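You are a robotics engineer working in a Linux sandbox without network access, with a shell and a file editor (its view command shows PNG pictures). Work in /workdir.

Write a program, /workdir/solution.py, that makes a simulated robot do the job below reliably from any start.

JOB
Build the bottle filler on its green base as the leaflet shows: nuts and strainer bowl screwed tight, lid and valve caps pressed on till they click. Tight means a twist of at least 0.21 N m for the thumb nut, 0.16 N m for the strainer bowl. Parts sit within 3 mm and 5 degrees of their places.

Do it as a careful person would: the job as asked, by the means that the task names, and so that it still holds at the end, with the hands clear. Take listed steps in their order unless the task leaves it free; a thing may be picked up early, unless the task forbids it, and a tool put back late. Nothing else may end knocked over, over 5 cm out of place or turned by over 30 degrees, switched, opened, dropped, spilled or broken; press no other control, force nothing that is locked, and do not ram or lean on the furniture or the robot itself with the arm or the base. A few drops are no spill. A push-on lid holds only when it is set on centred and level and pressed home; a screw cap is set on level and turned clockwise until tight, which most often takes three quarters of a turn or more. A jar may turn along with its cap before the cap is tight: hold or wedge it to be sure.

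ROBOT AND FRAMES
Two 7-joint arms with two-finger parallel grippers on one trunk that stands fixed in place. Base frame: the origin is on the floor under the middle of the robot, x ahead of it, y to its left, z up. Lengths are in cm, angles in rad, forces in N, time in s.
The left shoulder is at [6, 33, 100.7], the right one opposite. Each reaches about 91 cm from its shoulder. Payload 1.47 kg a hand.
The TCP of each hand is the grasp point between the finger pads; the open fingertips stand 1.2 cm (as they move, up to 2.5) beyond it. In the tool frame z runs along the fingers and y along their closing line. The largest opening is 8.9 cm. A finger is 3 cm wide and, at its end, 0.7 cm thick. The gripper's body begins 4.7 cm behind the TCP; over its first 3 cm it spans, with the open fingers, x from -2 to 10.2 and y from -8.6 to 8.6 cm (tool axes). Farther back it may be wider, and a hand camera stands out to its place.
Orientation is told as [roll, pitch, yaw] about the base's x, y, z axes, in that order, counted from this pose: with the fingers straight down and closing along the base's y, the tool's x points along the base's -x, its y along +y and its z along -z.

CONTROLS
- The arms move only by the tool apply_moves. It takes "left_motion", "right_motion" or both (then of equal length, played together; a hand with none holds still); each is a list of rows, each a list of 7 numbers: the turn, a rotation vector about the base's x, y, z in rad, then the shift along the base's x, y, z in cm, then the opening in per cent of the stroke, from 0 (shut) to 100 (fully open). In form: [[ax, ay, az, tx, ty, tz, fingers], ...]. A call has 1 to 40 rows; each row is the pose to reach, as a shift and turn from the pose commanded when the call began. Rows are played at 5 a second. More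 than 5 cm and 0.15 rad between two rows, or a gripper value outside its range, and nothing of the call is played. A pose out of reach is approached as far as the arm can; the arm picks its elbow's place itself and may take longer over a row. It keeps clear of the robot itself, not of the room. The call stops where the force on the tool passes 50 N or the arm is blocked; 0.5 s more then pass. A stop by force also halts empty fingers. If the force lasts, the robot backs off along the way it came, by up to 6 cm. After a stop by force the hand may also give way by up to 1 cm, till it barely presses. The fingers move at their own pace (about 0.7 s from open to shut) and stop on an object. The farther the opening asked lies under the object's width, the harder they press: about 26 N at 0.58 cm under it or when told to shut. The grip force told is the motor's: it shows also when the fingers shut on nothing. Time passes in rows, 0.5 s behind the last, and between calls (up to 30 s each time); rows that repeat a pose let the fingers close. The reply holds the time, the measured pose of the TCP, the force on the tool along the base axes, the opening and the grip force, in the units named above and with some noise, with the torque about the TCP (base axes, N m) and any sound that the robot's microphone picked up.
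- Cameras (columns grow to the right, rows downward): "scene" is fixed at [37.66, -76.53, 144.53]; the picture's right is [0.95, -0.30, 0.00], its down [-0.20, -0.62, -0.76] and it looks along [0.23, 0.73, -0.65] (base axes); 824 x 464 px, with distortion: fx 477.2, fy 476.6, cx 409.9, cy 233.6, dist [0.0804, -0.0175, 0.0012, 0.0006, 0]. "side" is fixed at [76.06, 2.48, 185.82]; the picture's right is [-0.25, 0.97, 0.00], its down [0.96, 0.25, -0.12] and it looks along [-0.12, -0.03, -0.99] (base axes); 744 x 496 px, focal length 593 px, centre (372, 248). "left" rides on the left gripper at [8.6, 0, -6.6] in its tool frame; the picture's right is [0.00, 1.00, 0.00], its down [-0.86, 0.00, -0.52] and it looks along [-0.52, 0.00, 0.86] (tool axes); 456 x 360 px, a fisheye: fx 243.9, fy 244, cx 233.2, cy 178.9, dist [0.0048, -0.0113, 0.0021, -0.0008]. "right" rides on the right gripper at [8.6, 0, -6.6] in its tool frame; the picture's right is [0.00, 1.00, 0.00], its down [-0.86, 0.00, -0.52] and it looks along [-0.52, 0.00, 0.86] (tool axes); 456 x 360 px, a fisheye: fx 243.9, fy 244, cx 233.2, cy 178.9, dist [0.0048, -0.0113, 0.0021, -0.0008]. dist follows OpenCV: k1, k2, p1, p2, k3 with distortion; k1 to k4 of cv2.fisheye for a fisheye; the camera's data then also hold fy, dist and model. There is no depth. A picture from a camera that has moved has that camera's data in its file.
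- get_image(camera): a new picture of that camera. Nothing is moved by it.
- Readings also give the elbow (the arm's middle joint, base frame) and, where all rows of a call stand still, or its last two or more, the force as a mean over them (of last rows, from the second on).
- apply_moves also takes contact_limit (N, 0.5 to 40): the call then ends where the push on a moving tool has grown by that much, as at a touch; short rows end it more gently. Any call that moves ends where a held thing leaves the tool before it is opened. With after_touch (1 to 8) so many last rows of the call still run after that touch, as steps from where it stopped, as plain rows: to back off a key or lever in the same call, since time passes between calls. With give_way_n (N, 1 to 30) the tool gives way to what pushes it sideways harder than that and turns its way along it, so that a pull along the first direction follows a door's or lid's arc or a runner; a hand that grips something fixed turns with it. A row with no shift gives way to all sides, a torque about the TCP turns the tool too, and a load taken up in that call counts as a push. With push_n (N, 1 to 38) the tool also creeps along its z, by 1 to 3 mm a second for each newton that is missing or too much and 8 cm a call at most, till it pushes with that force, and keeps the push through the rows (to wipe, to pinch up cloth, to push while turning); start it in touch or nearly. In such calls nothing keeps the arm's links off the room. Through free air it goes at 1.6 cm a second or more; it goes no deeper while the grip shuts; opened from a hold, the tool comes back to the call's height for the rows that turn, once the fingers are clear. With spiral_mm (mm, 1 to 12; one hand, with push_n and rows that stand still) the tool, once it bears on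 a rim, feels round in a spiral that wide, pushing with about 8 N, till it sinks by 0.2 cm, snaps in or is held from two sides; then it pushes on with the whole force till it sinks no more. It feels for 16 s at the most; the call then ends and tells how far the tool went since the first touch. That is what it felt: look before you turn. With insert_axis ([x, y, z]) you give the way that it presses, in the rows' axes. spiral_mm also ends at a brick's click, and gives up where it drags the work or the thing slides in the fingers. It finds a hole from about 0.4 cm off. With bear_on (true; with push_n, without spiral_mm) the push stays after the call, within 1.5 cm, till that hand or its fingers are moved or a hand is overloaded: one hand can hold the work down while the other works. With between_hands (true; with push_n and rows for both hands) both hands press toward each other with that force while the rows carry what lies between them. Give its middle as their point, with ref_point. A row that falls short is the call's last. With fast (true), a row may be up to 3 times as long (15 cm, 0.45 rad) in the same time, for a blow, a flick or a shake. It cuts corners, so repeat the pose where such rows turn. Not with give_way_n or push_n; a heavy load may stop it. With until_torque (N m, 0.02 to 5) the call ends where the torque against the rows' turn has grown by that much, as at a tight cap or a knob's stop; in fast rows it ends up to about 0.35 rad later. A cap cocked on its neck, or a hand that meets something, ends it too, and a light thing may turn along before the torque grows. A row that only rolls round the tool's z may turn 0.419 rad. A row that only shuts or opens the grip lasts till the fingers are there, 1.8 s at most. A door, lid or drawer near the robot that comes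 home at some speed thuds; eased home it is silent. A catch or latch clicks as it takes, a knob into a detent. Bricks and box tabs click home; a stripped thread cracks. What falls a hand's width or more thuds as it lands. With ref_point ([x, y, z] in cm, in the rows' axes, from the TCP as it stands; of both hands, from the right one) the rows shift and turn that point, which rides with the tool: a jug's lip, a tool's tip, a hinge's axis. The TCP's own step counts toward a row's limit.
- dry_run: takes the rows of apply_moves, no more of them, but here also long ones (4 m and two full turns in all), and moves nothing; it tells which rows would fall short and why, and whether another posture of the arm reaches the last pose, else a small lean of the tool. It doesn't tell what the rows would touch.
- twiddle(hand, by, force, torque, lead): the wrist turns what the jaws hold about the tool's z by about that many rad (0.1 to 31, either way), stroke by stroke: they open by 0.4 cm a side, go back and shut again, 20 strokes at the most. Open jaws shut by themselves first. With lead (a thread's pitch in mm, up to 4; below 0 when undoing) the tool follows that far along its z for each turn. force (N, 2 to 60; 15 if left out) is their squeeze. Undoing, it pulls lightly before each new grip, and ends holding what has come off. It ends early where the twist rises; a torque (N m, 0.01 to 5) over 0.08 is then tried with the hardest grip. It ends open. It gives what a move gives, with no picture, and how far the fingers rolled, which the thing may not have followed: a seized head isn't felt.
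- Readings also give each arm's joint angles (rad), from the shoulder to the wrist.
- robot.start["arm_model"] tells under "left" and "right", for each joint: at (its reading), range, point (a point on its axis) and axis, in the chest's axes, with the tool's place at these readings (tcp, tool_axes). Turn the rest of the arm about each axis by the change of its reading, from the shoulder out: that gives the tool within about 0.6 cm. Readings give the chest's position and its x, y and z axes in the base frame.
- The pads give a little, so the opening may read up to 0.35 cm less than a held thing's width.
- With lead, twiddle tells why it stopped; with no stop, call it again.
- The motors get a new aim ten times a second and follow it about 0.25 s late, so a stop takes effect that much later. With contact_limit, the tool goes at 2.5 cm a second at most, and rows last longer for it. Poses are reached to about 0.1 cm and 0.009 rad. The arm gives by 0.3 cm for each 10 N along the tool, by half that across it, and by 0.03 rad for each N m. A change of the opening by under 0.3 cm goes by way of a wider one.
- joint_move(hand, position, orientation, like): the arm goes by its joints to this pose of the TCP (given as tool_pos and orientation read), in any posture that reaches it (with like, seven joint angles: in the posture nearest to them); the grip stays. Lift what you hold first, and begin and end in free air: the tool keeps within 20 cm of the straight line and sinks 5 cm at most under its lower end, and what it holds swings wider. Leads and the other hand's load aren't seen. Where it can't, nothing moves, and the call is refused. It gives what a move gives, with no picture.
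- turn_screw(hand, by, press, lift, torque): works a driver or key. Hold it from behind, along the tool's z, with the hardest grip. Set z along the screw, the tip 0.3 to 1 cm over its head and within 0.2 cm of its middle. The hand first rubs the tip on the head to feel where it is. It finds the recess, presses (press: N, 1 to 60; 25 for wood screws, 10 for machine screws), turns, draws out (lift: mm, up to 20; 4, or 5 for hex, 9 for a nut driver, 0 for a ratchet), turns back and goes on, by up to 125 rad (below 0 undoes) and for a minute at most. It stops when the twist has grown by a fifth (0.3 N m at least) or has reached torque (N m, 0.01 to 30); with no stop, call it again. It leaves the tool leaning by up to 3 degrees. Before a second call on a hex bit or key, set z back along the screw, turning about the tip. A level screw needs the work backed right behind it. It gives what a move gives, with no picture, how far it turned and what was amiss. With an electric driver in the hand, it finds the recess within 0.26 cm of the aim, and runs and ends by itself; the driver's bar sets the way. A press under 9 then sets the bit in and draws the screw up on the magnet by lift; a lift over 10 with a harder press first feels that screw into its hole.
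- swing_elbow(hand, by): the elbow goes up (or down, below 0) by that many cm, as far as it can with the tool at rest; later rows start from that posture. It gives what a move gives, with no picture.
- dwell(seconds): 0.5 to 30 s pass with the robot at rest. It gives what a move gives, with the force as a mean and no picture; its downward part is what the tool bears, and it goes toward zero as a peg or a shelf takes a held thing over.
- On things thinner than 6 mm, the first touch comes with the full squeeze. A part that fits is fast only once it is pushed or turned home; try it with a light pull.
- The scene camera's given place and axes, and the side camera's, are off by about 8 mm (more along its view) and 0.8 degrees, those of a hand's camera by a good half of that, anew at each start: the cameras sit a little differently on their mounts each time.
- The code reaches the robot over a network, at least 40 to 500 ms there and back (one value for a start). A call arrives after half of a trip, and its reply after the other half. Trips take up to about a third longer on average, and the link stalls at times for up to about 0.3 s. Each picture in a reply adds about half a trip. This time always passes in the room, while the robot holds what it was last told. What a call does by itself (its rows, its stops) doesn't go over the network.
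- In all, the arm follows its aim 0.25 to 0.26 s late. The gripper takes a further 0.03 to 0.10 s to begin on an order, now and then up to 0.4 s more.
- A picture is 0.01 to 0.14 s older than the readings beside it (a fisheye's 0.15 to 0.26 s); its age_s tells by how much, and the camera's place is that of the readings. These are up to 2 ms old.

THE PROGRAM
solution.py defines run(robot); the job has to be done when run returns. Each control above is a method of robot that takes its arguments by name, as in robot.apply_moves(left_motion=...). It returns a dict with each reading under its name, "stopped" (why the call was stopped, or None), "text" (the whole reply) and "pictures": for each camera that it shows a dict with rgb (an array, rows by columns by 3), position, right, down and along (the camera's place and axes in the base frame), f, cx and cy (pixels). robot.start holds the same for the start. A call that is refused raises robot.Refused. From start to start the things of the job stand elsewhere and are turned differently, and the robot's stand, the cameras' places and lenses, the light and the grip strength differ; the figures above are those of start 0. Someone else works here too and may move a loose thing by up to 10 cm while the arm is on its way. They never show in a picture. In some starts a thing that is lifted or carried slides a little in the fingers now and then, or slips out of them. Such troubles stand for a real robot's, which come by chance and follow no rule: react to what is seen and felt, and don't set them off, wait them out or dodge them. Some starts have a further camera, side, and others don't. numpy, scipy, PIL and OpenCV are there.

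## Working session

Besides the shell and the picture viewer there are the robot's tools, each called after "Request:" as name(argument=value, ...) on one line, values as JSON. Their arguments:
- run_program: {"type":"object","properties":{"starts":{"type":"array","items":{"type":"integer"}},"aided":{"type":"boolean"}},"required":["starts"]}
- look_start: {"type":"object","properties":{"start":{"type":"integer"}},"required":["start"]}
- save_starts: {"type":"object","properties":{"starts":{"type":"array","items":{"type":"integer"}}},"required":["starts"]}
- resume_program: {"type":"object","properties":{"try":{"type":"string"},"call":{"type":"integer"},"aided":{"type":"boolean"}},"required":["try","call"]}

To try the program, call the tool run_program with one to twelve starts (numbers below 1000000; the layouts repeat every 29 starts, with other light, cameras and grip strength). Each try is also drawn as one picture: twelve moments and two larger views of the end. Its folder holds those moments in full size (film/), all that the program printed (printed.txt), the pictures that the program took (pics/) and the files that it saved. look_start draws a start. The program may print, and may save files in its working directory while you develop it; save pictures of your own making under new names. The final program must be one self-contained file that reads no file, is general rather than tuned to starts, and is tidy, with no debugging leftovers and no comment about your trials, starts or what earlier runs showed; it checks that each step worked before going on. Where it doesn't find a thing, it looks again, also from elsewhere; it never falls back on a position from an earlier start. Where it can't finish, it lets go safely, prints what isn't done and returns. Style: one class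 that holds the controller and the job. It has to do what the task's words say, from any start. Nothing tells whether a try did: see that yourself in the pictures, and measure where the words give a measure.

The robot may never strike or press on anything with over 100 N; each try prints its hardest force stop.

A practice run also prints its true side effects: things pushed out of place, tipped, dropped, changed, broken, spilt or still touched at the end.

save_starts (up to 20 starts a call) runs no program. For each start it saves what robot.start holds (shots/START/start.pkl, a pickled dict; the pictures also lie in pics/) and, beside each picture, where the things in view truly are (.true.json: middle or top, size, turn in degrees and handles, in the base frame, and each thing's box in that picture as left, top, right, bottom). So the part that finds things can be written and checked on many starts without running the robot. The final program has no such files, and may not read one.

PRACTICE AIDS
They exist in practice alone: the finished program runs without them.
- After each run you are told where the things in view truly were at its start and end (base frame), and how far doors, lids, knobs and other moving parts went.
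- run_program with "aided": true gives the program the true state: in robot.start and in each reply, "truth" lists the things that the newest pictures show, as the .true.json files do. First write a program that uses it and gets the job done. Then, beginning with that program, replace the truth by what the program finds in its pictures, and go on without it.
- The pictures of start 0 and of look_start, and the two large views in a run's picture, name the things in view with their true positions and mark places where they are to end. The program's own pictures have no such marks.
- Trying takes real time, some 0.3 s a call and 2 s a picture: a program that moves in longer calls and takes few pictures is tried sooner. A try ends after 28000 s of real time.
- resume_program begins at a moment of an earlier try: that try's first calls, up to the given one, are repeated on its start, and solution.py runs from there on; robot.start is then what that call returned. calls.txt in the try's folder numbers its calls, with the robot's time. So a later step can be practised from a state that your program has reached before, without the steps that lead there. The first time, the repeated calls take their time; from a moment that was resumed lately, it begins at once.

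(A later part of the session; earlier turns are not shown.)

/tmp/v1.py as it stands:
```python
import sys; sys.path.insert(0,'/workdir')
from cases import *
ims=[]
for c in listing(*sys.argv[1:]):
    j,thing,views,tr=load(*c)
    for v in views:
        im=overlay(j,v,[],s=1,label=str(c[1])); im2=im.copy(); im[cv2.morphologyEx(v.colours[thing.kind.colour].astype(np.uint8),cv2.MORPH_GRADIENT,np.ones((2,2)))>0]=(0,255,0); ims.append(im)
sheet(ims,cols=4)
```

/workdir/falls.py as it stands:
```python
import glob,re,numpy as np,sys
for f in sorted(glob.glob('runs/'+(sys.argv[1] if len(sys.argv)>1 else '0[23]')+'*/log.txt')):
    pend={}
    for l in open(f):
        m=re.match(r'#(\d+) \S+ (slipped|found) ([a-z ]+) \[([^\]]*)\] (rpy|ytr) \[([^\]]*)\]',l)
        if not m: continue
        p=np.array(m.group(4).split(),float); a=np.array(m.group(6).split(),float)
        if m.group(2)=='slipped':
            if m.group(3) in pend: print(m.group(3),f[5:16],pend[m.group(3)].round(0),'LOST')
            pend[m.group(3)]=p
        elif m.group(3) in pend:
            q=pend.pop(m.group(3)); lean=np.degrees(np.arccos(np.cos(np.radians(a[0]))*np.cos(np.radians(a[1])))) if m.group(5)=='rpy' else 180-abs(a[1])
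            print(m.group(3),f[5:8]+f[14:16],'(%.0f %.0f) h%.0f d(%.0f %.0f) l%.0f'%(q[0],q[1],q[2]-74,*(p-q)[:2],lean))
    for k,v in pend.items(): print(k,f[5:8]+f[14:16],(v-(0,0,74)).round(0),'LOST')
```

```bash
cd /workdir; grep -n "    def " src/b_see.py | cut -c1-140; sed -n '/def colour_share/,$p' src/b_see.py
```

```text
6:    def __init__(self, robot):
27:    def measured(self, hand):
32:    def camera_pose(picture):
36:    def look(self, hand):
41:    def make_view(self, hand, picture, told, opening):
58:    def sort_colours(rgb, wood):
78:    def tool(self, view):
82:    def eye(self, view):
85:    def ground(self, view):
92:    def on_bench(points):
95:    def project(self, view, points):
105:    def pick_pixels(mask, pixels):
109:    def in_sight(self, view, points, of):
123:    def visible_edges(self, view, thing, pose):
138:    def edge_profiles(self, view, edges, pose, reach):
151:    def match_edges(self, view, edges, pose, reach):
162:    def fit(self, views, thing, doubt, axes=None, start=None, loyal=0.0):
171:        def posed(amounts):
174:        def sighted(amounts):
178:        def gather(measure, seen, amounts, reach):
182:        def slopes(seen, amounts, across):
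188:        def sampled(amounts):
204:        def refined(amounts):
221:    def fit_standing(self, views, thing):
229:    def fit_shifted(self, views, thing):
238:    def traced(self, view, thing, pose):
250:    def colour_share(self, view, thing, pose):
260:    def covers(self, view):
265:    def open_pixels(self, view):
275:    def spots(self, views, sort, rest, yaws):
291:        def score(at, yaw, thin=1):
318:    def candidates(self, views, sort, count):
337:    def find(self, views, sort, count):
339:        def wanted():
350:    def all_of(self, sort, built=None):
355:    def backdrop(self, view, sort):
375:    def colour_votes(self, views, sort, points):
388:    def guesses(self, views, sort):
398:        def score(turns, middles):
399:            def at(points):
407:        def rests(count):
411:        def pose_of(turn, middle):
440:    def ends_swapped(self, views, strainer, pose):
451:    def fit_guess(self, views, sort, pose, at_rest):
466:    def oddness(self, thing, pose):
477:    def depth_in(self, thing, pose):
483:    def find_anyhow(self, views, thing):
505:    def calibrate(self, views):
516:        def misses(values):
    def colour_share(self, view, thing, pose):
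        """How much of the thing's patch has its colour in this view; None if the view hardly shows it."""
        core = place(pose, thing.kind.core)
        shown = self.in_sight(view, core, thing)
        if shown.mean() < 0.5:
            return None
        return self.pick_pixels(view.colours[thing.kind.colour], self.project(view, core[shown])).mean()

    # ---------------------------------------------------------------- finding by colour

    def covers(self, view):
        """The solids of the fingers and of all known things, each with their pose."""
        things = [(thing.kind.solids, thing.pose) for thing in self.things if not thing.missed]
        return [(view.fingers, self.tool(view))] + things

    def open_pixels(self, view):
        """The pixels that show neither the fingers nor a known thing."""
        mask = view.lit.astype(np.uint8)
        for solids, pose in self.covers(view):
            for solid in solids:
                pixels = self.project(view, place(pose, hull(tuple(solid))))
                if self.pick_pixels(view.lit, pixels).any():
                    cv2.fillConvexPoly(mask, cv2.convexHull(np.rint(pixels).astype(np.int32)), 0)
        return mask > 0

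    def spots(self, views, sort, rest, yaws):
        """Poses on the bench where the views show a patch of this sort's colour and size, best first."""
        step = max(0.3, sort.solids[0, 3] / 15)
        near, far, right, left = self.region
        near += 24 * (sort is LEAFLET)
        grid = np.mgrid[near:far:step, right:left:step, self.bench:self.bench + 0.5].reshape(3, -1).T
        core, halo = place(rest, sort.core), place(rest, sort.halo)
        middle = core[core[:, 2] < core[:, 2].min() + 9].mean(0)
        masks = [self.open_pixels(view) for view in views]
        masks = [(view, clear, view.colours[sort.colour] & clear) for view, clear in zip(views, masks)]
        votes = [self.pick_pixels(cv2.blur(colour.astype(np.float32), (15, 15)), self.project(view, grid + middle))
                 for view, _, colour in masks]
        grid = grid[np.argsort(-np.sum(votes, 0))[:min(4000, (np.max(votes, 0) > 0.25).sum())]]
        if not len(grid):
            return []

        def score(at, yaw, thin=1):
            turn = frame(turn=(0, 0, yaw))
            inner, outer = at[:, None] + place(turn, core[::thin]), at[:, None, None] + place(turn, halo[:, ::thin])
            hits = total = most = 0
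            for view, clear, colour in masks:
                inside, around = self.project(view, inner), self.project(view, outer)
                shown = self.pick_pixels(clear, inside).mean(1)
                weight = shown / np.linalg.norm(at - self.eye(view)[:3, 3], axis=1) ** 4
                spill = self.pick_pixels(colour, around).all(1).mean(1)
                hits = hits + weight * (self.pick_pixels(colour, inside).mean(1) - spill)
                total, most = total + weight * shown, np.maximum(most, shown)
            return hits / (total + 1e-12) * np.minimum(1, most / (0.4 if sort is LEAFLET else 0.7))

        rough = np.array([score(grid, yaw, len(core) // 12 | 1) for yaw in yaws[::2]])
        turns, rough = np.array(yaws[::2])[rough.argmax(0)], rough.max(0)
        found = []
        while rough.max() > 0.4 and len(found) < 6:
            best = rough.argmax()
            close = np.linalg.norm(grid - grid[best], axis=1) < max(1.6 * sort.solids[0, 3], 0.5 * sort.solids[0, 4])
            at = grid[close][np.argsort(-rough[close])[:80]]
            tried = [yaw for yaw in yaws if abs(yaw - turns[best]) < 7]
            fine = np.array([score(at, yaw) for yaw in tried])
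            row = fine.max(1).argmax()
            found.append((fine.max(), frame(at[fine[row] > fine.max() - 0.02].mean(0), (0, 0, tried[row]))))
            rough[close] = 0
        return sorted(found, key=lambda spot: -spot[0])

    def candidates(self, views, sort, count):
        """The likeliest poses of such things standing on the bench, each with a score from colour and edges."""
        rest = resting(sort, sort.leans[0])
        if sort.turns is None:
            yaws = (0,)
        else:
            yaws = np.arange(-33, 34, 3) if sort.width is None else np.arange(-90, 90, 3)
        found = []
        for score, spot in self.spots(views, sort, rest, yaws)[:count]:
            if score < 0.45:
                break
            nearest = sorted(views, key=lambda view: np.linalg.norm(self.eye(view)[:2, 3] - spot[:2, 3]))[:3]
            for turn in (0, 180) if sort is MANIFOLD else (0,):
                result = self.fit_standing(nearest, new_thing(sort, spot @ frame(turn=(0, 0, turn)) @ rest))
                self.note("candidate", sort.name, score, result)
                if result.agree > 0.4 and score + result.agree > (1.65 if sort is MANIFOLD else 1.1):
                    found.append((score + 2 * result.agree, result.pose))
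        return found

    def find(self, views, sort, count):
        """Adds things of this sort from the views until count of them are known. Says whether they are."""
        def wanted():
            return count - len(self.all_of(sort))

        found = self.candidates(views, sort, wanted() + 1) if wanted() else []
        for _, pose in sorted(found, key=lambda candidate: -candidate[0]):
            inside = place(pose, np.vstack([sort.core, sort.solids[:, :3]]))
            if wanted() and all(distance(other.kind.solids, place(inverse(other.pose), inside)).min() > -0.3
                                for other in self.things):
                self.things.append(new_thing(sort, pose))
        return not wanted()

    def all_of(self, sort, built=None):
        return [thing for thing in self.things if thing.kind is sort and built in (None, thing.built)]

    # ---------------------------------------------------------------- finding what has fallen

    def backdrop(self, view, sort):
        """For every third pixel: how far it sees until it meets something known, and whether that is a thing
        against which this sort would stand out by its colour."""
        eye, ground = self.eye(view)[:3, 3], self.ground(view)[1::3, 1::3]
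        colour, plain = view.colours[sort.colour][1::3, 1::3], view.lit[1::3, 1::3].copy()
        covers = self.covers(view)
        shares = [np.where(self.on_bench(ground), 0, 1e-6)]
        for solids, pose in covers:
            back = inverse(pose)
            share = blocked(solids, place(back, eye), place(back, ground).reshape(-1, 3), 0.15)
            shares.append(share.reshape(colour.shape))
        front = np.argmax(shares, 0)
        own = np.sort(2 * sort.half)[1:].prod() * (view.lens["f"] / 3 / (eye[2] - self.bench)) ** 2
        for index, share in enumerate(shares):
            shown = (front == index) & (share > 0) & plain
            allowed = 0.2 * shown.sum() + min(own, 0.3 * shown.sum()) if index else 0.04 * shown.sum()
            if colour[shown].sum() > allowed or (index and covers[index - 1][0] is LEAFLET.solids):
                plain &= cv2.dilate(shown.astype(np.uint8), np.ones((3, 3))) == 0
        return np.linalg.norm(ground - eye, axis=2) * (1 - np.max(shares, 0)), plain

    def colour_votes(self, views, sort, points):
        """How far the views agree that there is something of this sort's colour at each point, from -1 to 1."""
        votes, count = 0, 1
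        for view in views:
            colour = view.colours[sort.colour]
            depth, plain = self.backdrop(view, sort)
            pixels = self.project(view, points)
            third = (pixels - 1) / 3
            seen = self.pick_pixels(plain, third) & self.pick_pixels(view.lit, pixels)
            seen &= np.linalg.norm(points - self.eye(view)[:3, 3], axis=-1) < self.pick_pixels(depth, third) + 0.3
            votes, count = votes + seen * self.pick_pixels(cv2.blur(2.0 * colour - 1, (3, 3)), pixels), count + seen
        return votes / count

    def guesses(self, views, sort):
        """Rough poses, at any height and lean, in which such a thing fills what the views show of its colour.
        Each comes with its score, and with whether it is one of the thing's rests."""
        corner, step = np.array([FRONT - 6, -WALL, self.bench - 0.75]), 0.5
        grid = corner + step * np.moveaxis(np.indices((100, 240, 52)), 0, -1)
        votes = self.colour_votes(views, sort, grid)
        votes[:, :, 0] = -1
        shell = sort.shell[:120]
        inner, outer = (shell[:, :3] + by * shell[:, 3:] - sort.middle for by in (-0.25, 0.8))

        def score(turns, middles):
            def at(points):
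                cells = np.rint((points @ turns.transpose(0, 2, 1) + (middles - corner)[:, None]) / step).astype(int)
                return votes.flat[np.ravel_multi_index(np.moveaxis(cells, -1, 0), votes.shape, mode="clip")]

            weight = np.clip(turns[:, 2] @ shell[:, 3:].T + (0 if sort.colour in ("white", "steel") else 1.2), 0, 1)
            filled = (at(inner) * weight).sum(1) / (0.5 * weight.sum(1) + 10)
            return filled - np.maximum(at(outer), 0).mean(1) - 0.01 * (middles[:, 2] - self.bench)

        def rests(count):
            angles = np.column_stack([self.random.choice(sort.leans, count), 360 * self.random.random(count)])
            return angles, Rotation.from_euler("yz", angles, degrees=True).as_matrix()

        def pose_of(turn, middle):
            return nudge([*middle, *Rotation.from_matrix(turn).as_rotvec()]) @ frame(-sort.middle)

        odds, found = np.maximum(votes, 1e-3).ravel() ** 6, []
        turns = np.vstack([rests(15000)[1], Rotation.random(15000, self.random).as_matrix()])
        middles = grid.reshape(-1, 3)[self.random.choice(len(odds), len(turns), p=odds / odds.sum())]
        middles -= (turns @ inner[self.random.integers(len(inner), size=len(turns)), :, None])[..., 0]
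        scores = score(turns, middles)
        for _ in range(5):
            near = np.linalg.norm(middles - middles[scores.argmax()], axis=1) < 1 + sort.half.max()
            turn, middle, rank = turns[near], middles[near], scores[near]
            scores[near] = -9
            for spread in 0.75 ** np.arange(7):
                kept = self.random.choice(np.argsort(-rank)[:25], 1500)
                noise = spread * self.random.normal(size=(1500, 6))
                turn = Rotation.from_rotvec(noise[:, :3] * 0.8 / (2 + sort.half.max())).as_matrix() @ turn[kept]
                middle = middle[kept] + 0.6 * noise[:, 3:]
                rank = score(turn, middle)
            best, turn, middle = rank.max(), turn[rank.argmax()], middle[rank.argmax()]
            found += [(best, pose_of(turn * flip, middle), False) for flip in FLIPS[:2 if sort.turns is None else 4]]
            angles, turn = rests(12000)
            middle = middle + self.random.normal(size=(len(turn), 3)) * (0.3 + sort.half.max() / 15)
            rank, (lean, yaw) = score(turn, middle), angles.T
            bins = lean + yaw // 30 * (sort.turns is not None or lean % 180 > 0)
            for index in (np.where(bins == each, rank, -9).argmax() for each in np.unique(bins)):
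                found.append((rank[index], pose_of(turn[index], middle[index]), True))
        best = max(guess[0] for guess in found)
        return sorted((guess for guess in found if guess[0] > max(0.1, 0.6 * best)), key=lambda guess: -guess[0])

    def ends_swapped(self, views, strainer, pose):
        """Whether the views show the strainer's shaded hollow and its plain floor at the other ends than this pose."""
        votes = 0.0
        for view in views:
            eye = place(inverse(pose), self.eye(view)[:3, 3]) - STRAINER.middle
            facing = eye[2] / np.linalg.norm(eye)
            end = place(pose, np.vstack([ring(radius, STRAINER.height * (facing > 0)) for radius in (0.8, 1.5)])[:, :3])
            if abs(facing) > 0.4 and self.in_sight(view, end, strainer).all():
                votes += facing * np.log(0.01 + self.pick_pixels(view.tone, self.project(view, end)).std(0).mean() / 5)
        return votes < 0

    def fit_guess(self, views, sort, pose, at_rest):
        """Fits a rough pose to the pictures. A rest keeps its lean, and lies on the bench if it comes near it."""
        thing, leaning = new_thing(sort, pose), 0.15 * (not at_rest)
        turning = 0.15 * (sort.turns is not None or 1 < lean_of(pose) < 179)
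        doubt = np.array([0.4, 0.4, 0.4, leaning, leaning, turning])
        pose = self.fit(views, thing, doubt).pose
        if sort is STRAINER and self.ends_swapped(views, thing, pose):
            pose = pose @ frame((0, 0, sort.height), (180, 0, 0))
        over_bench = place(pose, sort.skin)[:, 2].min() - self.bench
        if at_rest and over_bench < 0.5:
            pose, doubt[2] = shifted(pose, -over_bench * UP), 0
        if sort.turns is None:
            pose = frame(pose[:3, 3], (0, lean_of(pose), np.degrees(np.arctan2(pose[1, 2], pose[0, 2]))))
        return self.fit(views, thing, 0.6 * doubt, start=pose)

    def oddness(self, thing, pose):
        """How much it speaks against a pose that the thing would float, sink into something or topple there.
        It may well stand in the hollow of another thing, unless that one has its colour and is what shows."""
        sort = thing.kind
        gaps = self.gaps(pose, sort.solids, sort.skin, thing)
        is_mistaken = any(other is not thing and other.kind.colour == sort.colour and gap_to(other, sort, pose) < 0
                          for other in self.things)
        gap = gaps.min() if is_mistaken else min(gaps[0], max(gaps.min(), -0.55))
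        topple = min(abs(lean_of(pose) - lean) for lean in sort.leans)
        return 0.3 * max(0.0, abs(gap) - 0.25) + 0.004 * max(0.0, topple - 45)

    def depth_in(self, thing, pose):
        """How far the thing has to be lifted from this pose to be free of what it stands in."""
        lifts = np.arange(0, 7, 0.5)
        gaps = [self.gaps(shifted(pose, UP * lift), thing.kind.solids, thing.kind.skin, thing).min() for lift in lifts]
        return lifts[np.argmax(np.array(gaps) > -0.3)]

    def find_anyhow(self, views, thing):
        """The fit that the views bear out best for a missed thing, however it lies, if there is one."""
        sort, tried, found = thing.kind, {False: [], True: []}, []
        on_rims = [new_thing(sort, shifted(seat.pose, UP * seat.depth * share))
                   for seat in thing.missed.seats if seat.depth for share in (0.5, 1)]
        on_rims = [(0.5, self.fit_shifted(views, caught).pose, False) for caught in on_rims]
        for score, pose, at_rest in self.guesses(views, sort) + on_rims:
            alike = (np.abs(step_to(pose, other) * (2, 2, 2, 1, 1, 1)).max() < 0.5 for other in tried[at_rest])
            if not any(alike):
                tried[at_rest].append(pose)
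                result = self.fit_guess(views, sort, pose, at_rest)
                worth = result.agree + 0.07 * at_rest - self.oddness(thing, result.pose)
                weight = (worth + 0.2 * score - 0.67) * np.sqrt(max(result.count - 80, 0))
                found.append(Record(pose=result.pose, worth=worth, weight=weight, sure=weight > 6))
                self.note("candidate", found[-1].__dict__.update(agree=result.agree, count=result.count, score=score))
        found.sort(key=lambda find: -find.weight)
        self.results = found
        self.note("anyhow", thing.kind.name, len(found), *found[:1], *[find.weight for find in found[:1]])
        return [Record(**vars(find), sunk=self.depth_in(thing, find.pose)) for find in found[:1] if find.weight > 1]

    # ---------------------------------------------------------------- calibration

    def calibrate(self, views):
        """Finds the base's pose, how each camera really sits on its hand, and how far the arms disagree."""
        base, mount, matches = self.base, self.mount, []
        for view in views:
            result = self.fit([view], base, np.array([0.7, 0.7, 0.7, 0, 0, 0.01]))
            result = self.fit([view], base, np.array([0.2, 0.2, 0.3, 0.01, 0.01, 0.01]), start=result.pose)
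            self.note('view', view.hand, result)
            if result.agree > 0.5 and result.count > 60:
                edges = self.visible_edges(view, base, result.pose)
                matches.append((view, edges, *self.match_edges(view, edges, result.pose, 2)))

        def misses(values):
            base.pose = frame(values[:3], (0, 0, values[3]))
            self.mount = {"left": mount["left"] @ nudge(values[4:10]), "right": mount["right"] @ nudge(values[10:16])}
            self.arm_error = dict(zip(HANDS, (values[16:], -values[16:])))
            parts = [values[4:] / ([1.0, 1.0, 1.0, 0.02, 0.02, 0.02] * 2 + [0.3] * 3)]
            for view, edges, found, across, good in matches:
                parts.append(((self.project(view, place(base.pose, edges[:, :3])) - found) * across).sum(1)[good])
            return np.concatenate(parts)

        values = np.array([*base.pose[:3, 3], yaw_of(base.pose)] + [0.0] * 15)
        sizes = [1.0] * 4 + [1.0, 1.0, 1.0, 0.02, 0.02, 0.02] * 2 + [1.0] * 3
        for scale in (3.0, 0.6, 0.5, 0.5):
            values = least_squares(misses, values, loss="cauchy", f_scale=scale, x_scale=sizes).x
            misses(values)
            matches = [(view, edges, *self.match_edges(view, edges, base.pose, 2)) for view, edges, *_ in matches]
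        self.bench = values[2]
        self.note('calibration', values, np.median(np.abs(misses(values))))
        return all(sum(match[0].hand == hand for match in matches) >= 3 for hand in HANDS)
```

```bash
cd /workdir; export OMP_NUM_THREADS=1 OPENBLAS_NUM_THREADS=1; pkill -f mc2.py; python3 /tmp/v1.py '040_start108,040_start105' '(852|872) strainer|168 bottle nest'; sed -n 1,135p src/b_see.py
```

```text
class BottleFiller:
    """Sees, moves the arms and does the job."""

    def __init__(self, robot):
        self.robot = robot
        self.reading = robot.start
        self.random = np.random.default_rng(0)
        self.bench = 74.0
        self.region = (48, 92, -58, 56)
        self.things = []
        self.base = None
        self.done = 0
        self.arm_error = {hand: np.zeros(3) for hand in HANDS}
        self.mount = {hand: inverse(self.measured(hand)) @ self.camera_pose(robot.start["pictures"][hand])
                      for hand in HANDS}
        self.aim = {hand: self.measured(hand) for hand in HANDS}
        self.samples = {hand: 1 for hand in HANDS}
        self.shoulder = {hand: np.add(robot.start["chest position"], SHOULDERS[hand]) for hand in HANDS}
        self.opening = {hand: STROKE for hand in HANDS}
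        self.held = None
        self.snapped = False

    # ---------------------------------------------------------------- pictures

    def measured(self, hand):
        roll, tilt, yaw = np.degrees(self.reading[hand + "_orientation"])
        return tool_frame(self.reading[hand + "_tool_pos"] + self.arm_error[hand], yaw, tilt, roll)

    @staticmethod
    def camera_pose(picture):
        axes = np.array([picture["right"], picture["down"], picture["along"]]).T
        return nudge([*picture["position"], *Rotation.from_matrix(axes).as_rotvec()])

    def look(self, hand):
        picture = self.robot.get_image(camera=hand)["pictures"][hand]
        told = shifted(self.measured(hand), -self.arm_error[hand])
        return self.make_view(hand, picture, told, self.reading[hand + "_grip_width"])

    def make_view(self, hand, picture, told, opening):
        """A picture prepared for use. told is the hand's pose as the robot told it."""
        rgb = np.asarray(picture["rgb"], np.float32)
        rows, columns = np.indices(rgb.shape[:2])
        u, v = (columns - picture["cx"]) / picture["f"], (rows - picture["cy"]) / picture["f"]
        angle = np.hypot(u, v)
        lit = angle < 0.95
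        lit[:4] = lit[-4:] = lit[:, :4] = lit[:, -4:] = False
        view = Record(hand=hand, lens=picture, told=told, lit=lit,
                      rays=np.stack([u, v, np.cos(angle) / np.sinc(angle / np.pi)], -1),
                      fingers=np.array(hand_solids(opening)[:11], float),
                      tone=cv2.GaussianBlur(np.sqrt(rgb * 255), (0, 0), 0.6))
        wood = self.on_bench(self.ground(view)) & self.open_pixels(view)
        view.colours = self.sort_colours(rgb, wood if wood.sum() > 300 else lit)
        return view

    @staticmethod
    def sort_colours(rgb, wood):
        """Masks of the parts' colours, judged against the bench's wood so that the light doesn't matter."""
        ratio = np.log(cv2.GaussianBlur(rgb, (0, 0), 0.7) + 6)
        tint = ratio - ratio.mean(2, keepdims=True)
        odd = np.linalg.norm(tint[wood] - np.median(tint[wood], axis=0), axis=1)
        ratio -= np.median(ratio[wood][odd <= np.median(odd)], axis=0)
        light, red, blue = ratio.mean(2), ratio[..., 0] - ratio[..., 1], ratio[..., 2] - ratio[..., 1]
        white = (light > 0.02) & (blue > 0.07) & (red > -0.2) & (red < -0.02)
        return {"red": (red > 0.3) & (blue > 0.04),
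                "orange": (red > 0.24) & (blue < -0.02) & (red > -0.45 * blue),
                "brass": (blue < -0.35) & (red < -0.45 * blue),
                "brown": (red > 0.08) & (red < 0.4) & (blue < -0.05) & (light < -0.1),
                "green": (red < -0.24) & (blue < 0.18),
                "blue": (red < -0.2) & (blue > 0.37),
                "pale": (red < -0.13) & (blue > 0.17) & (blue < 0.52) & (light > -0.6),
                "dark": (light < -0.33) & (np.abs(red + 0.08) < 0.14) & ((blue > 0.05) | (light < -1.1)),
                "steel": (np.abs(red + 0.06) < 0.16) & (blue > 0.045) & (light > -0.3),
                "white": white,
                "paper": cv2.morphologyEx(white.astype(np.uint8), cv2.MORPH_CLOSE, np.ones((15, 15))) > 0}

    def tool(self, view):
        """Where the hand was when its camera took the picture."""
        return shifted(view.told, self.arm_error[view.hand])

    def eye(self, view):
        return self.tool(view) @ self.mount[view.hand]

    def ground(self, view):
        """Where the ray of each pixel meets the plane of the bench."""
        eye = self.eye(view)
        rays = view.rays @ eye[:3, :3].T
        return eye[:3, 3] + rays * (self.bench - eye[2, 3]) / np.minimum(rays[..., 2:], -0.01)

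    @staticmethod
    def on_bench(points):
        return (np.abs(points[..., :2] - (FRONT + 20, 0)) < (19.5, 54)).all(-1)

    def project(self, view, points):
        x, y, z = np.moveaxis(place(inverse(self.eye(view)), points), -1, 0)
        across = np.sqrt(x * x + y * y) + 1e-9
        angle = np.arctan2(across, z)
        lens, square = view.lens, np.minimum(angle, 1.3) ** 2
        k1, k2, k3, k4 = lens["dist"]
        bent = angle * (1 + square * (k1 + square * (k2 + square * (k3 + square * k4)))) / across
        return np.stack([lens["f"] * x * bent + lens["cx"], lens["fy"] * y * bent + lens["cy"]], -1)

    @staticmethod
    def pick_pixels(mask, pixels):
        pixels = np.rint(pixels).astype(int)
        return mask[np.clip(pixels[..., 1], 0, mask.shape[0] - 1), np.clip(pixels[..., 0], 0, mask.shape[1] - 1)]

    def in_sight(self, view, points, of):
        """Which points of a thing the camera sees past the fingers and other things. The bowl shows what it holds."""
        eye = self.eye(view)[:3, 3]
        seen = self.pick_pixels(view.lit, self.project(view, points))
        blocks = [(view.fingers, self.tool(view), 0.12)]
        blocks += [(thing.kind.solids, thing.pose, -0.05) for thing in self.things
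                   if thing is not of and not thing.missed and not (thing.kind is BOWL and of.kind is STRAINER)]
        for solids, pose, grow in blocks:
            back = inverse(pose)
            seen &= blocked(solids, place(back, eye), place(back, points), grow) == 0
        return seen

    # ---------------------------------------------------------------- measuring by edges

    def visible_edges(self, view, thing, pose):
        """The thing's edges and outlines that this view shows, in the thing's frame."""
        if thing.trace is not None:
            return thing.trace
        eye = place(inverse(pose), self.eye(view)[:3, 3])
        edges, away = [thing.kind.edges], np.hypot(eye[0], eye[1])
        for radius, z0, z1 in thing.kind.walls:
            for side in (-1, 1) if away > 1.5 * radius else ():
                angle = np.arctan2(eye[1], eye[0]) + side * np.arccos(radius / away)
                x, y = radius * np.cos(angle), radius * np.sin(angle)
                edges.append(line((x, y, z0), (x, y, z1), 0.25))
        edges = np.vstack(edges)
        shown = blocked(thing.kind.solids, eye, edges[:, :3], -0.16) == 0
```

View /workdir/v/a.png

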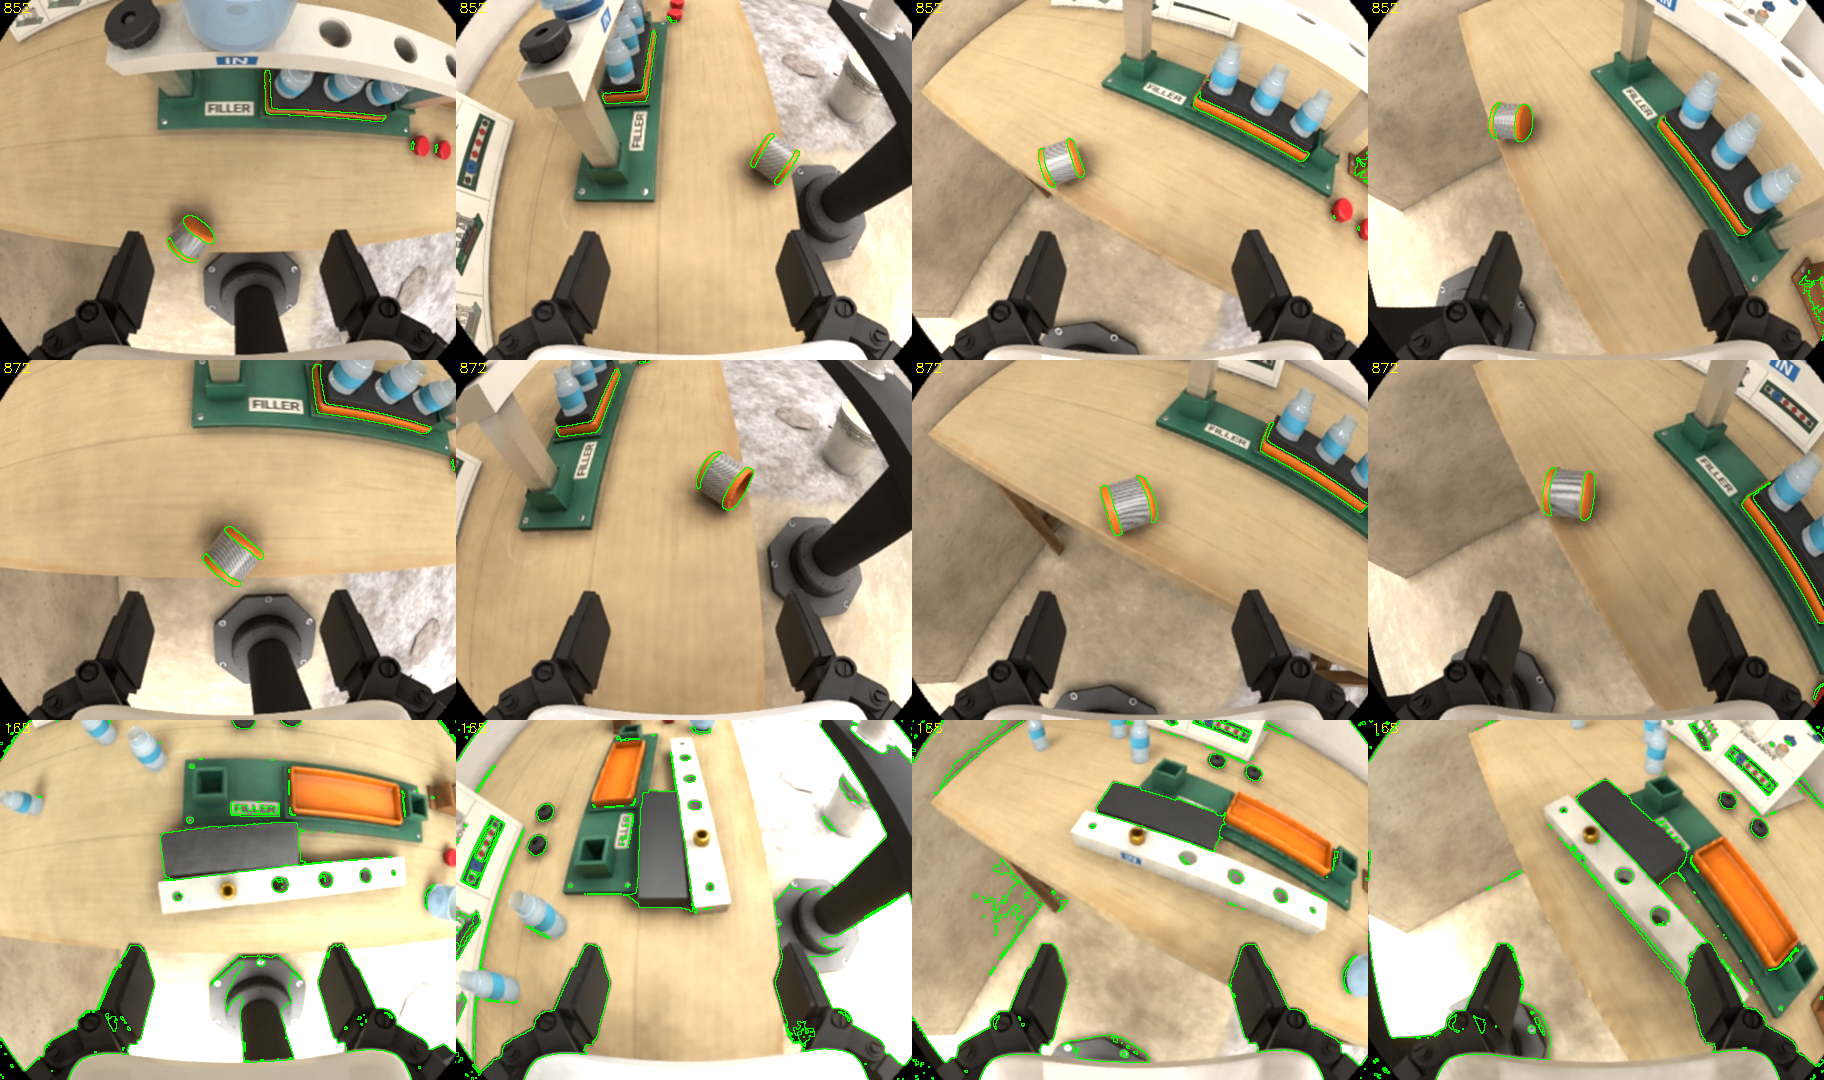

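```bash
cd /workdir; export OMP_NUM_THREADS=1 OPENBLAS_NUM_THREADS=1; cp -r src /tmp/src_v14; for r in 034 037 038; do python3 falls.py $r | grep -E "pan|nest|manif"; done; time python3 cases.py '03[0-8]*,040*' ' (strainer|drip pan|bottle nest)$' > /tmp/c_before.txt; cut -c1-170 /tmp/c_before.txt
```

```text
drip pan 03472 (56 37) h4 d(0 -0) l0
manifold 03474 (63 4) h19 d(-3 -0) l0
manifold 03784 (62 3) h19 d(-5 0) l0
bottle nest 03790 (64 -2) h8 d(-2 2) l0
bottle nest 03790 (62 -2) h1 d(-0 1) l3
drip pan 03887 (62 26) h7 d(-2 2) l0
drip pan 03887 (57 35) h4 d(2 0) l0
drip pan 03887 (70 -2) h4 d(0 0) l0
drip pan 03893 (56 30) h3 d(-0 -1) l0
030_start53 84 ERR IndexError('list index out of range')
030_start53 97 ERR IndexError('list index out of range')
030_start53 116 ERR IndexError('list index out of range')
030_start54 84 ERR IndexError('list index out of range')
031_start59 95 ERR IndexError('list index out of range')
ok!   032_start61 110 bottle nest W10.3 w0.83 a0.76 n894 s1.00 [66.2 30.9 75.4] head 0 lean 0 sunk 0.0 |  13s
ok    032_start62 86 drip pan W4.6 w0.68 a0.61 n680 s0.86 [57.9 36.4 74.9] head 0 lean 0 sunk 0.0 |  5s
ok    033_start64 87 drip pan W5.3 w0.70 a0.63 n680 s0.95 [56.1 35.9 74.9] head 0 lean 0 sunk 0.0 |  9s
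ok!   033_start64 272 strainer W8.1 w0.83 a0.76 n853 s0.67 [ 56.8 -33.1  75.9] head -56 lean 0 sunk 0.0 |  8s
ok!   033_start64 470 strainer W8.3 w0.84 a0.77 n841 s0.66 [ 56.8 -33.1  75.9] head 0 lean 0 sunk 0.0 |  12s
ok!   033_start64 581 strainer W8.3 w0.84 a0.77 n840 s0.64 [ 56.8 -33.1  75.9] head 0 lean 0 sunk 0.0 |  8s
ok!   033_start64 606 strainer W8.0 w0.82 a0.75 n853 s0.66 [ 56.8 -33.1  75.9] head 0 lean 0 sunk 0.0 |  11s
ok!   033_start64 631 strainer W8.5 w0.83 a0.76 n857 s0.70 [ 56.8 -33.1  75.9] head 0 lean 0 sunk 0.0 |  11s
ok!   033_start64 656 strainer W7.7 w0.82 a0.75 n852 s0.64 [ 56.7 -33.1  75.9] head 0 lean 0 sunk 0.0 |  9s
ok!   033_start64 681 strainer W7.7 w0.82 a0.75 n852 s0.65 [ 56.8 -33.1  75.9] head 0 lean 0 sunk 0.0 |  9s
ok!   033_start64 885 strainer W8.8 w0.85 a0.78 n842 s0.67 [ 56.8 -33.1  75.9] head 0 lean 0 sunk 0.0 |  10s
ok!   033_start64 910 strainer W8.2 w0.83 a0.76 n842 s0.69 [ 56.8 -33.1  75.9] head 0 lean 0 sunk 0.0 |  10s
ok!   033_start64 935 strainer W8.0 w0.83 a0.76 n846 s0.67 [ 56.8 -33.1  75.9] head 0 lean 0 sunk 0.0 |  10s
ok!   033_start64 960 strainer W8.2 w0.84 a0.77 n839 s0.66 [ 56.8 -33.1  75.9] head 0 lean 0 sunk 0.0 |  9s
ok!   033_start64 985 strainer W8.9 w0.85 a0.78 n845 s0.71 [ 56.8 -33.1  75.9] head 0 lean 0 sunk 0.0 |  10s
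ok!   033_start64 1010 strainer W7.9 w0.81 a0.74 n843 s0.70 [ 56.8 -33.1  75.9] head -15 lean 0 sunk 0.0 |  10s
ok!   033_start64 1035 strainer W8.0 w0.83 a0.76 n843 s0.66 [ 56.8 -33.1  75.9] head 0 lean 0 sunk 0.0 |  10s
ok!   033_start64 1060 strainer W7.7 w0.82 a0.75 n829 s0.68 [ 56.8 -33.1  75.9] head -7 lean 0 sunk 0.0 |  12s
ok!   033_start64 1085 strainer W8.4 w0.84 a0.77 n845 s0.67 [ 56.7 -33.1  75.9] head -6 lean 0 sunk 0.0 |  11s
ok!   033_start64 1110 strainer W8.3 w0.84 a0.77 n843 s0.65 [ 56.8 -33.1  75.9] head 0 lean 0 sunk 0.0 |  10s
ok!   033_start64 1135 strainer W8.1 w0.82 a0.75 n845 s0.72 [ 56.8 -33.1  75.9] head 0 lean 0 sunk 0.0 |  9s
none  033_start64 1161 strainer None None | {} 3s
ok!   033_start64 1187 strainer W8.2 w0.83 a0.76 n842 s0.66 [ 56.8 -33.1  75.9] head 0 lean 0 sunk 0.0 |  11s
ok!   033_start64 1212 strainer W7.7 w0.82 a0.75 n839 s0.66 [ 56.8 -33.1  75.9] head -28 lean 0 sunk 0.0 |  10s
ok!   033_start64 1238 strainer W7.8 w0.81 a0.74 n844 s0.70 [ 56.8 -33.1  75.9] head -15 lean 0 sunk 0.0 |  11s
ok!   033_start64 1264 strainer W7.2 w0.80 a0.73 n838 s0.68 [ 56.8 -33.1  75.9] head 0 lean 0 sunk 0.0 |  11s
ok!   033_start64 1290 strainer W7.7 w0.82 a0.75 n830 s0.65 [ 56.8 -33.1  75.9] head 0 lean 0 sunk 0.0 |  10s
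ok!   033_start64 1316 strainer W7.8 w0.82 a0.75 n836 s0.69 [ 56.8 -33.1  75.9] head 0 lean 0 sunk 0.0 |  10s
ok!   033_start64 1342 strainer W7.8 w0.82 a0.75 n841 s0.67 [ 56.8 -33.1  75.9] head 0 lean 0 sunk 0.0 |  11s
ok!   033_start64 1368 strainer W7.9 w0.82 a0.75 n838 s0.70 [ 56.8 -33.1  75.9] head -15 lean 0 sunk 0.0 |  10s
ok!   033_start64 1394 strainer W7.7 w0.81 a0.74 n842 s0.68 [ 56.8 -33.1  75.9] head 0 lean 0 sunk 0.0 |  9s
ok!   033_start64 1420 strainer W8.0 w0.82 a0.75 n841 s0.70 [ 56.8 -33.1  75.9] head 0 lean 0 sunk 0.0 |  10s
ok!   033_start64 1446 strainer W7.5 w0.80 a0.73 n844 s0.69 [ 56.7 -33.1  75.9] head 0 lean 0 sunk 0.0 |  10s
none  033_start64 1472 strainer None None | {} 3s
MISS  033_start64 1556 strainer W0.3 w0.70 a0.79 n127 s0.10 [ 72.2 -21.5  77.2] head -89 lean 89 | {(95.0, -21.0, 2.2): 90} 5s
MISS  033_start64 1576 strainer W-0.0 w-0.09 a0.00 n0 s0.50 [69.5  8.8 97. ] head 0 lean 0 | {(95.0, -21.0, 2.2): 90} 3s
MISS  033_start64 1581 strainer W-0.0 w-0.09 a0.00 n0 s0.50 [69.5  8.8 97. ] head 0 lean 0 | {(95.0, -21.0, 2.2): 90} 2s
MISS  033_start64 1598 strainer W-3.3 w0.48 a0.57 n607 s0.25 [ 73.3 -26.8  78.2] head 179 lean 119 | {(95.0, -21.0, 2.2): 90} 7s
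ok!   033_start65 117 bottle nest W10.3 w0.86 a0.79 n914 s0.86 [68.5 13.3 79.6] head 0 lean 0 sunk 0.0 |  17s
ok    033_start65 590 strainer W5.9 w0.75 a0.68 n853 s0.64 [ 56.6 -25.6  75.9] head 0 lean 0 sunk 0.0 |  12s
ok!   033_start65 608 strainer W6.3 w0.77 a0.70 n853 s0.64 [ 56.6 -25.6  75.9] head 0 lean 0 sunk 0.0 |  10s
ok!   033_start65 624 strainer W6.9 w0.78 a0.71 n853 s0.67 [ 56.6 -25.6  75.9] head 0 lean 0 sunk 0.0 |  11s
ok!   033_start66 89 drip pan W7.1 w0.76 a0.69 n680 s0.97 [59.2 30.4 74.9] head 0 lean 0 sunk 0.0 |  4s
ok!   034_start69 103 drip pan W9.6 w0.89 a0.82 n680 s0.85 [59.6 38.5 74.9] head 0 lean 0 sunk 0.0 |  5s
ok    034_start72 81 drip pan W5.5 w0.70 a0.63 n680 s0.97 [56.2 36.5 74.9] head 0 lean 0 sunk 0.0 |  9s
ok!   034_start72 100 drip pan W8.0 w0.79 a0.72 n680 s1.02 [56.2 36.6 74.9] head 0 lean 0 sunk 0.0 |  8s
ok    034_start73 469 strainer W9.6 w0.90 a0.83 n754 s0.70 [53.6 -2.2 75.9] head 54 lean 180 sunk 0.0 |  10s
ok!   034_start73 488 strainer W9.0 w0.88 a0.81 n730 s0.72 [53.5 -2.2 75.9] head -44 lean 180 sunk 0.0 |  10s
ok    035_start73 494 strainer W9.4 w0.90 a0.83 n756 s0.68 [53.6 -2.2 75.9] head 40 lean 180 sunk 0.0 |  12s
ok!   035_start73 512 strainer W9.5 w0.89 a0.82 n728 s0.74 [53.5 -2.2 75.9] head -46 lean 180 sunk 0.0 |  11s
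ok!   036_start80 81 drip pan W11.2 w0.93 a0.86 n680 s1.00 [59.7 34.  74.9] head 0 lean 0 sunk 0.0 |  10s
ok    036_start81 107 bottle nest W5.4 w0.78 a0.87 n763 s0.50 [69.6 -0.8 77.6] head -87 lean 6 sunk 1.5 |  14s
ok    036_start81 122 bottle nest W5.9 w0.83 a0.92 n603 s0.50 [69.6 -0.8 77.6] head -86 lean 6 sunk 1.0 |  15s
ok    036_start81 135 bottle nest W3.9 w0.72 a0.81 n758 s0.50 [69.6 -0.8 77.5] head -88 lean 6 sunk 1.5 |  15s
MISS  036_start81 154 bottle nest W-0.0 w-3.37 a0.83 n18 s0.51 [79.4 66.6 75. ] head 103 lean 7 | {(69.6, -0.8, 77.6): 6} 6s
ok!   036_start82 109 bottle nest W12.3 w0.90 a0.83 n902 s1.00 [66.6 34.2 75.4] head 0 lean 0 sunk 0.0 |  11s
WRONG 036_start83 86 drip pan W5.5 w0.71 a0.64 n680 s0.92 [70.1 -1.9 76.5] head 0 lean 0 sunk 0.0 | {(70.1, -1.9, 76.5): 180} 12s
WRONG 036_start83 101 drip pan W5.1 w0.68 a0.61 n680 s0.99 [70.1 -1.9 76.5] head 0 lean 0 sunk 0.0 | {(70.1, -1.9, 76.5): 180} 12s
ok!   037_start88 466 strainer W7.7 w0.81 a0.74 n899 s0.65 [56.6  8.8 75.9] head 0 lean 0 sunk 0.0 |  11s
ok!   037_start90 110 bottle nest W12.5 w0.90 a0.83 n894 s1.04 [62.2 -0.8 75.4] head 0 lean 0 sunk 0.0 |  15s
ok!   037_start90 137 bottle nest W10.4 w0.82 a0.82 n899 s1.06 [61.9 -0.9 75.5] head 172 lean 3 sunk 0.0 |  15s
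ok    38_start100 463 strainer W8.2 w0.83 a0.76 n900 s0.64 [ 58.  -13.1  75.9] head 0 lean 0 sunk 0.0 |  8s
ok!   38_start100 479 strainer W8.8 w0.85 a0.78 n848 s0.71 [ 58.  -13.2  75.9] head 0 lean 0 sunk 0.0 |  10s
MISS  038_start84 326 strainer None None | {(23.7, -36.7, 2.2): 90} 3s
MISS  038_start84 342 strainer W-2.0 w0.47 a0.49 n240 s0.20 [ 73.1 -42.9  78.6] head -81 lean 90 | {(23.7, -36.7, 2.2): 90} 7s
MISS  038_start84 356 strainer W-2.7 w0.48 a0.57 n711 s0.42 [ 73.2 -23.6  77.8] head 0 lean 51 | {(23.7, -36.7, 2.2): 90} 6s
MISS  038_start84 371 strainer W-0.2 w0.63 a0.82 n166 s0.11 [ 73.2 -27.   75.6] head 0 lean 99 | {(23.7, -36.7, 2.2): 90} 4s
MISS  038_start84 386 strainer W-0.0 w0.53 a0.88 n48 s0.11 [68.7  0.1 75.4] head -122 lean 169 | {(23.7, -36.7, 2.2): 90} 4s
WRONG 038_start84 407 strainer W1.4 w0.81 a0.90 n153 s0.11 [ 72.9 -19.6  77.5] head 92 lean 139 sunk 2.5 | {(23.7, -36.7, 2.2): 90} 4s
WRONG 038_start84 425 strainer W2.5 w0.80 a0.89 n337 s0.15 [ 73.4 -22.6  76. ] head 0 lean 86 sunk 4.0 | {(23.7, -36.7, 2.2): 90} 4s
MISS  038_start84 441 strainer W-2.4 w0.52 a0.61 n473 s0.16 [ 72.9 -22.6  76.7] head -1 lean 101 | {(23.7, -36.7, 2.2): 90} 5s
MISS  038_start84 465 strainer W-0.1 w0.64 a0.66 n360 s0.13 [ 73.2 -22.2  76.2] head 91 lean 90 | {(23.7, -36.7, 2.2): 90} 4s
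MISS  038_start84 480 strainer None None | {(23.7, -36.7, 2.2): 90} 3s
MISS  038_start84 500 strainer None None | {(23.7, -36.7, 2.2): 90} 2s
ok!   038_start87 86 drip pan W7.5 w0.82 a0.75 n680 s0.79 [59.9 27.3 74.9] head 0 lean 0 sunk 0.0 |  10s
ok!   038_start87 111 drip pan W8.8 w0.87 a0.80 n680 s0.79 [60.  35.1 74.9] head 0 lean 0 sunk 0.0 |  4s
ok!   038_start87 143 drip pan W8.8 w0.86 a0.79 n680 s0.84 [58.9 35.1 74.9] head 0 lean 0 sunk 0.0 |  5s
WRONG! 038_start87 200 drip pan seat [70.1 -1.6 75.9] head 0 lean 0 sunk 0.6 | {(69.8, -1.3, 76.5): 0} 2s
ok!   038_start93 84 drip pan W8.0 w0.81 a0.74 n680 s0.94 [56.4 28.9 74.9] head 0 lean 0 sunk 0.0 |  9s
ok    038_start97 492 strainer W4.6 w0.70 a0.63 n870 s0.65 [62.3  9.3 75.9] head 0 lean 0 sunk 0.0 |  13s
ok!   038_start97 519 strainer W7.0 w0.77 a0.70 n835 s0.76 [62.2  9.4 75.9] head 0 lean 0 sunk 0.0 |  13s
ok!   40_start105 84 drip pan W7.4 w0.78 a0.71 n680 s0.96 [57.6 39.6 74.9] head 0 lean 0 sunk 0.0 |  8s
MISS  40_start105 149 bottle nest W0.5 w0.49 a0.49 n873 s0.97 [62.4 12.3 76.1] head 176 lean 6 | {(62.5, 12.3, 75.9): 169} 16s
MISS  40_start105 168 bottle nest W0.8 w0.49 a0.49 n839 s1.02 [62.5 12.3 76. ] head -180 lean 11 | {(62.5, 12.3, 75.9): 169} 15s
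MISS  40_start105 186 bottle nest W0.9 w0.52 a0.52 n772 s0.92 [62.5 12.3 75.9] head -178 lean 10 | {(62.5, 12.3, 75.9): 169} 14s
MISS  40_start105 203 bottle nest W0.9 w0.53 a0.53 n580 s0.90 [62.6 12.4 75.9] head -177 lean 16 | {(62.5, 12.3, 75.9): 169} 7s
ok!   40_start106 110 bottle nest W13.2 w0.92 a0.85 n893 s1.04 [60.1 19.6 75.4] head 0 lean 0 sunk 0.0 |  15s
ok    40_start108 852 strainer W3.6 w0.77 a0.77 n931 s0.11 [52.3 13.9 76.2] head -39 lean 92 sunk 0.0 |  5s
MISS  40_start108 872 strainer W-0.0 w-0.09 a0.00 n0 s0.50 [69.5  8.8 97.1] head 0 lean 0 | {(52.3, 13.9, 76.2): 90} 3s
MISS  40_start108 891 strainer W-0.0 w-0.09 a0.00 n0 s0.50 [69.5  8.8 97.1] head 0 lean 0 | {(52.3, 13.9, 76.2): 90} 3s
ok    40_start108 901 strainer W2.7 w0.85 a0.85 n243 s0.16 [52.2 14.  76.2] head -44 lean 95 sunk 0.0 |  2s
ok!   40_start109 83 drip pan W11.2 w0.94 a0.87 n680 s0.95 [69.4  0.3 76.5] head 0 lean 0 sunk 0.0 |  11s
ok!   40_start109 135 bottle nest W12.0 w0.90 a0.83 n832 s1.04 [67.5 35.6 75.4] head 0 lean 0 sunk 0.0 |  13s
ok!   40_start109 172 bottle nest W11.4 w0.89 a0.89 n857 s0.94 [61.  13.3 78.7] head -177 lean 8 sunk 0.0 |  15s
real	7m53.487s
user	13m47.602s
sys	0m31.128s
```

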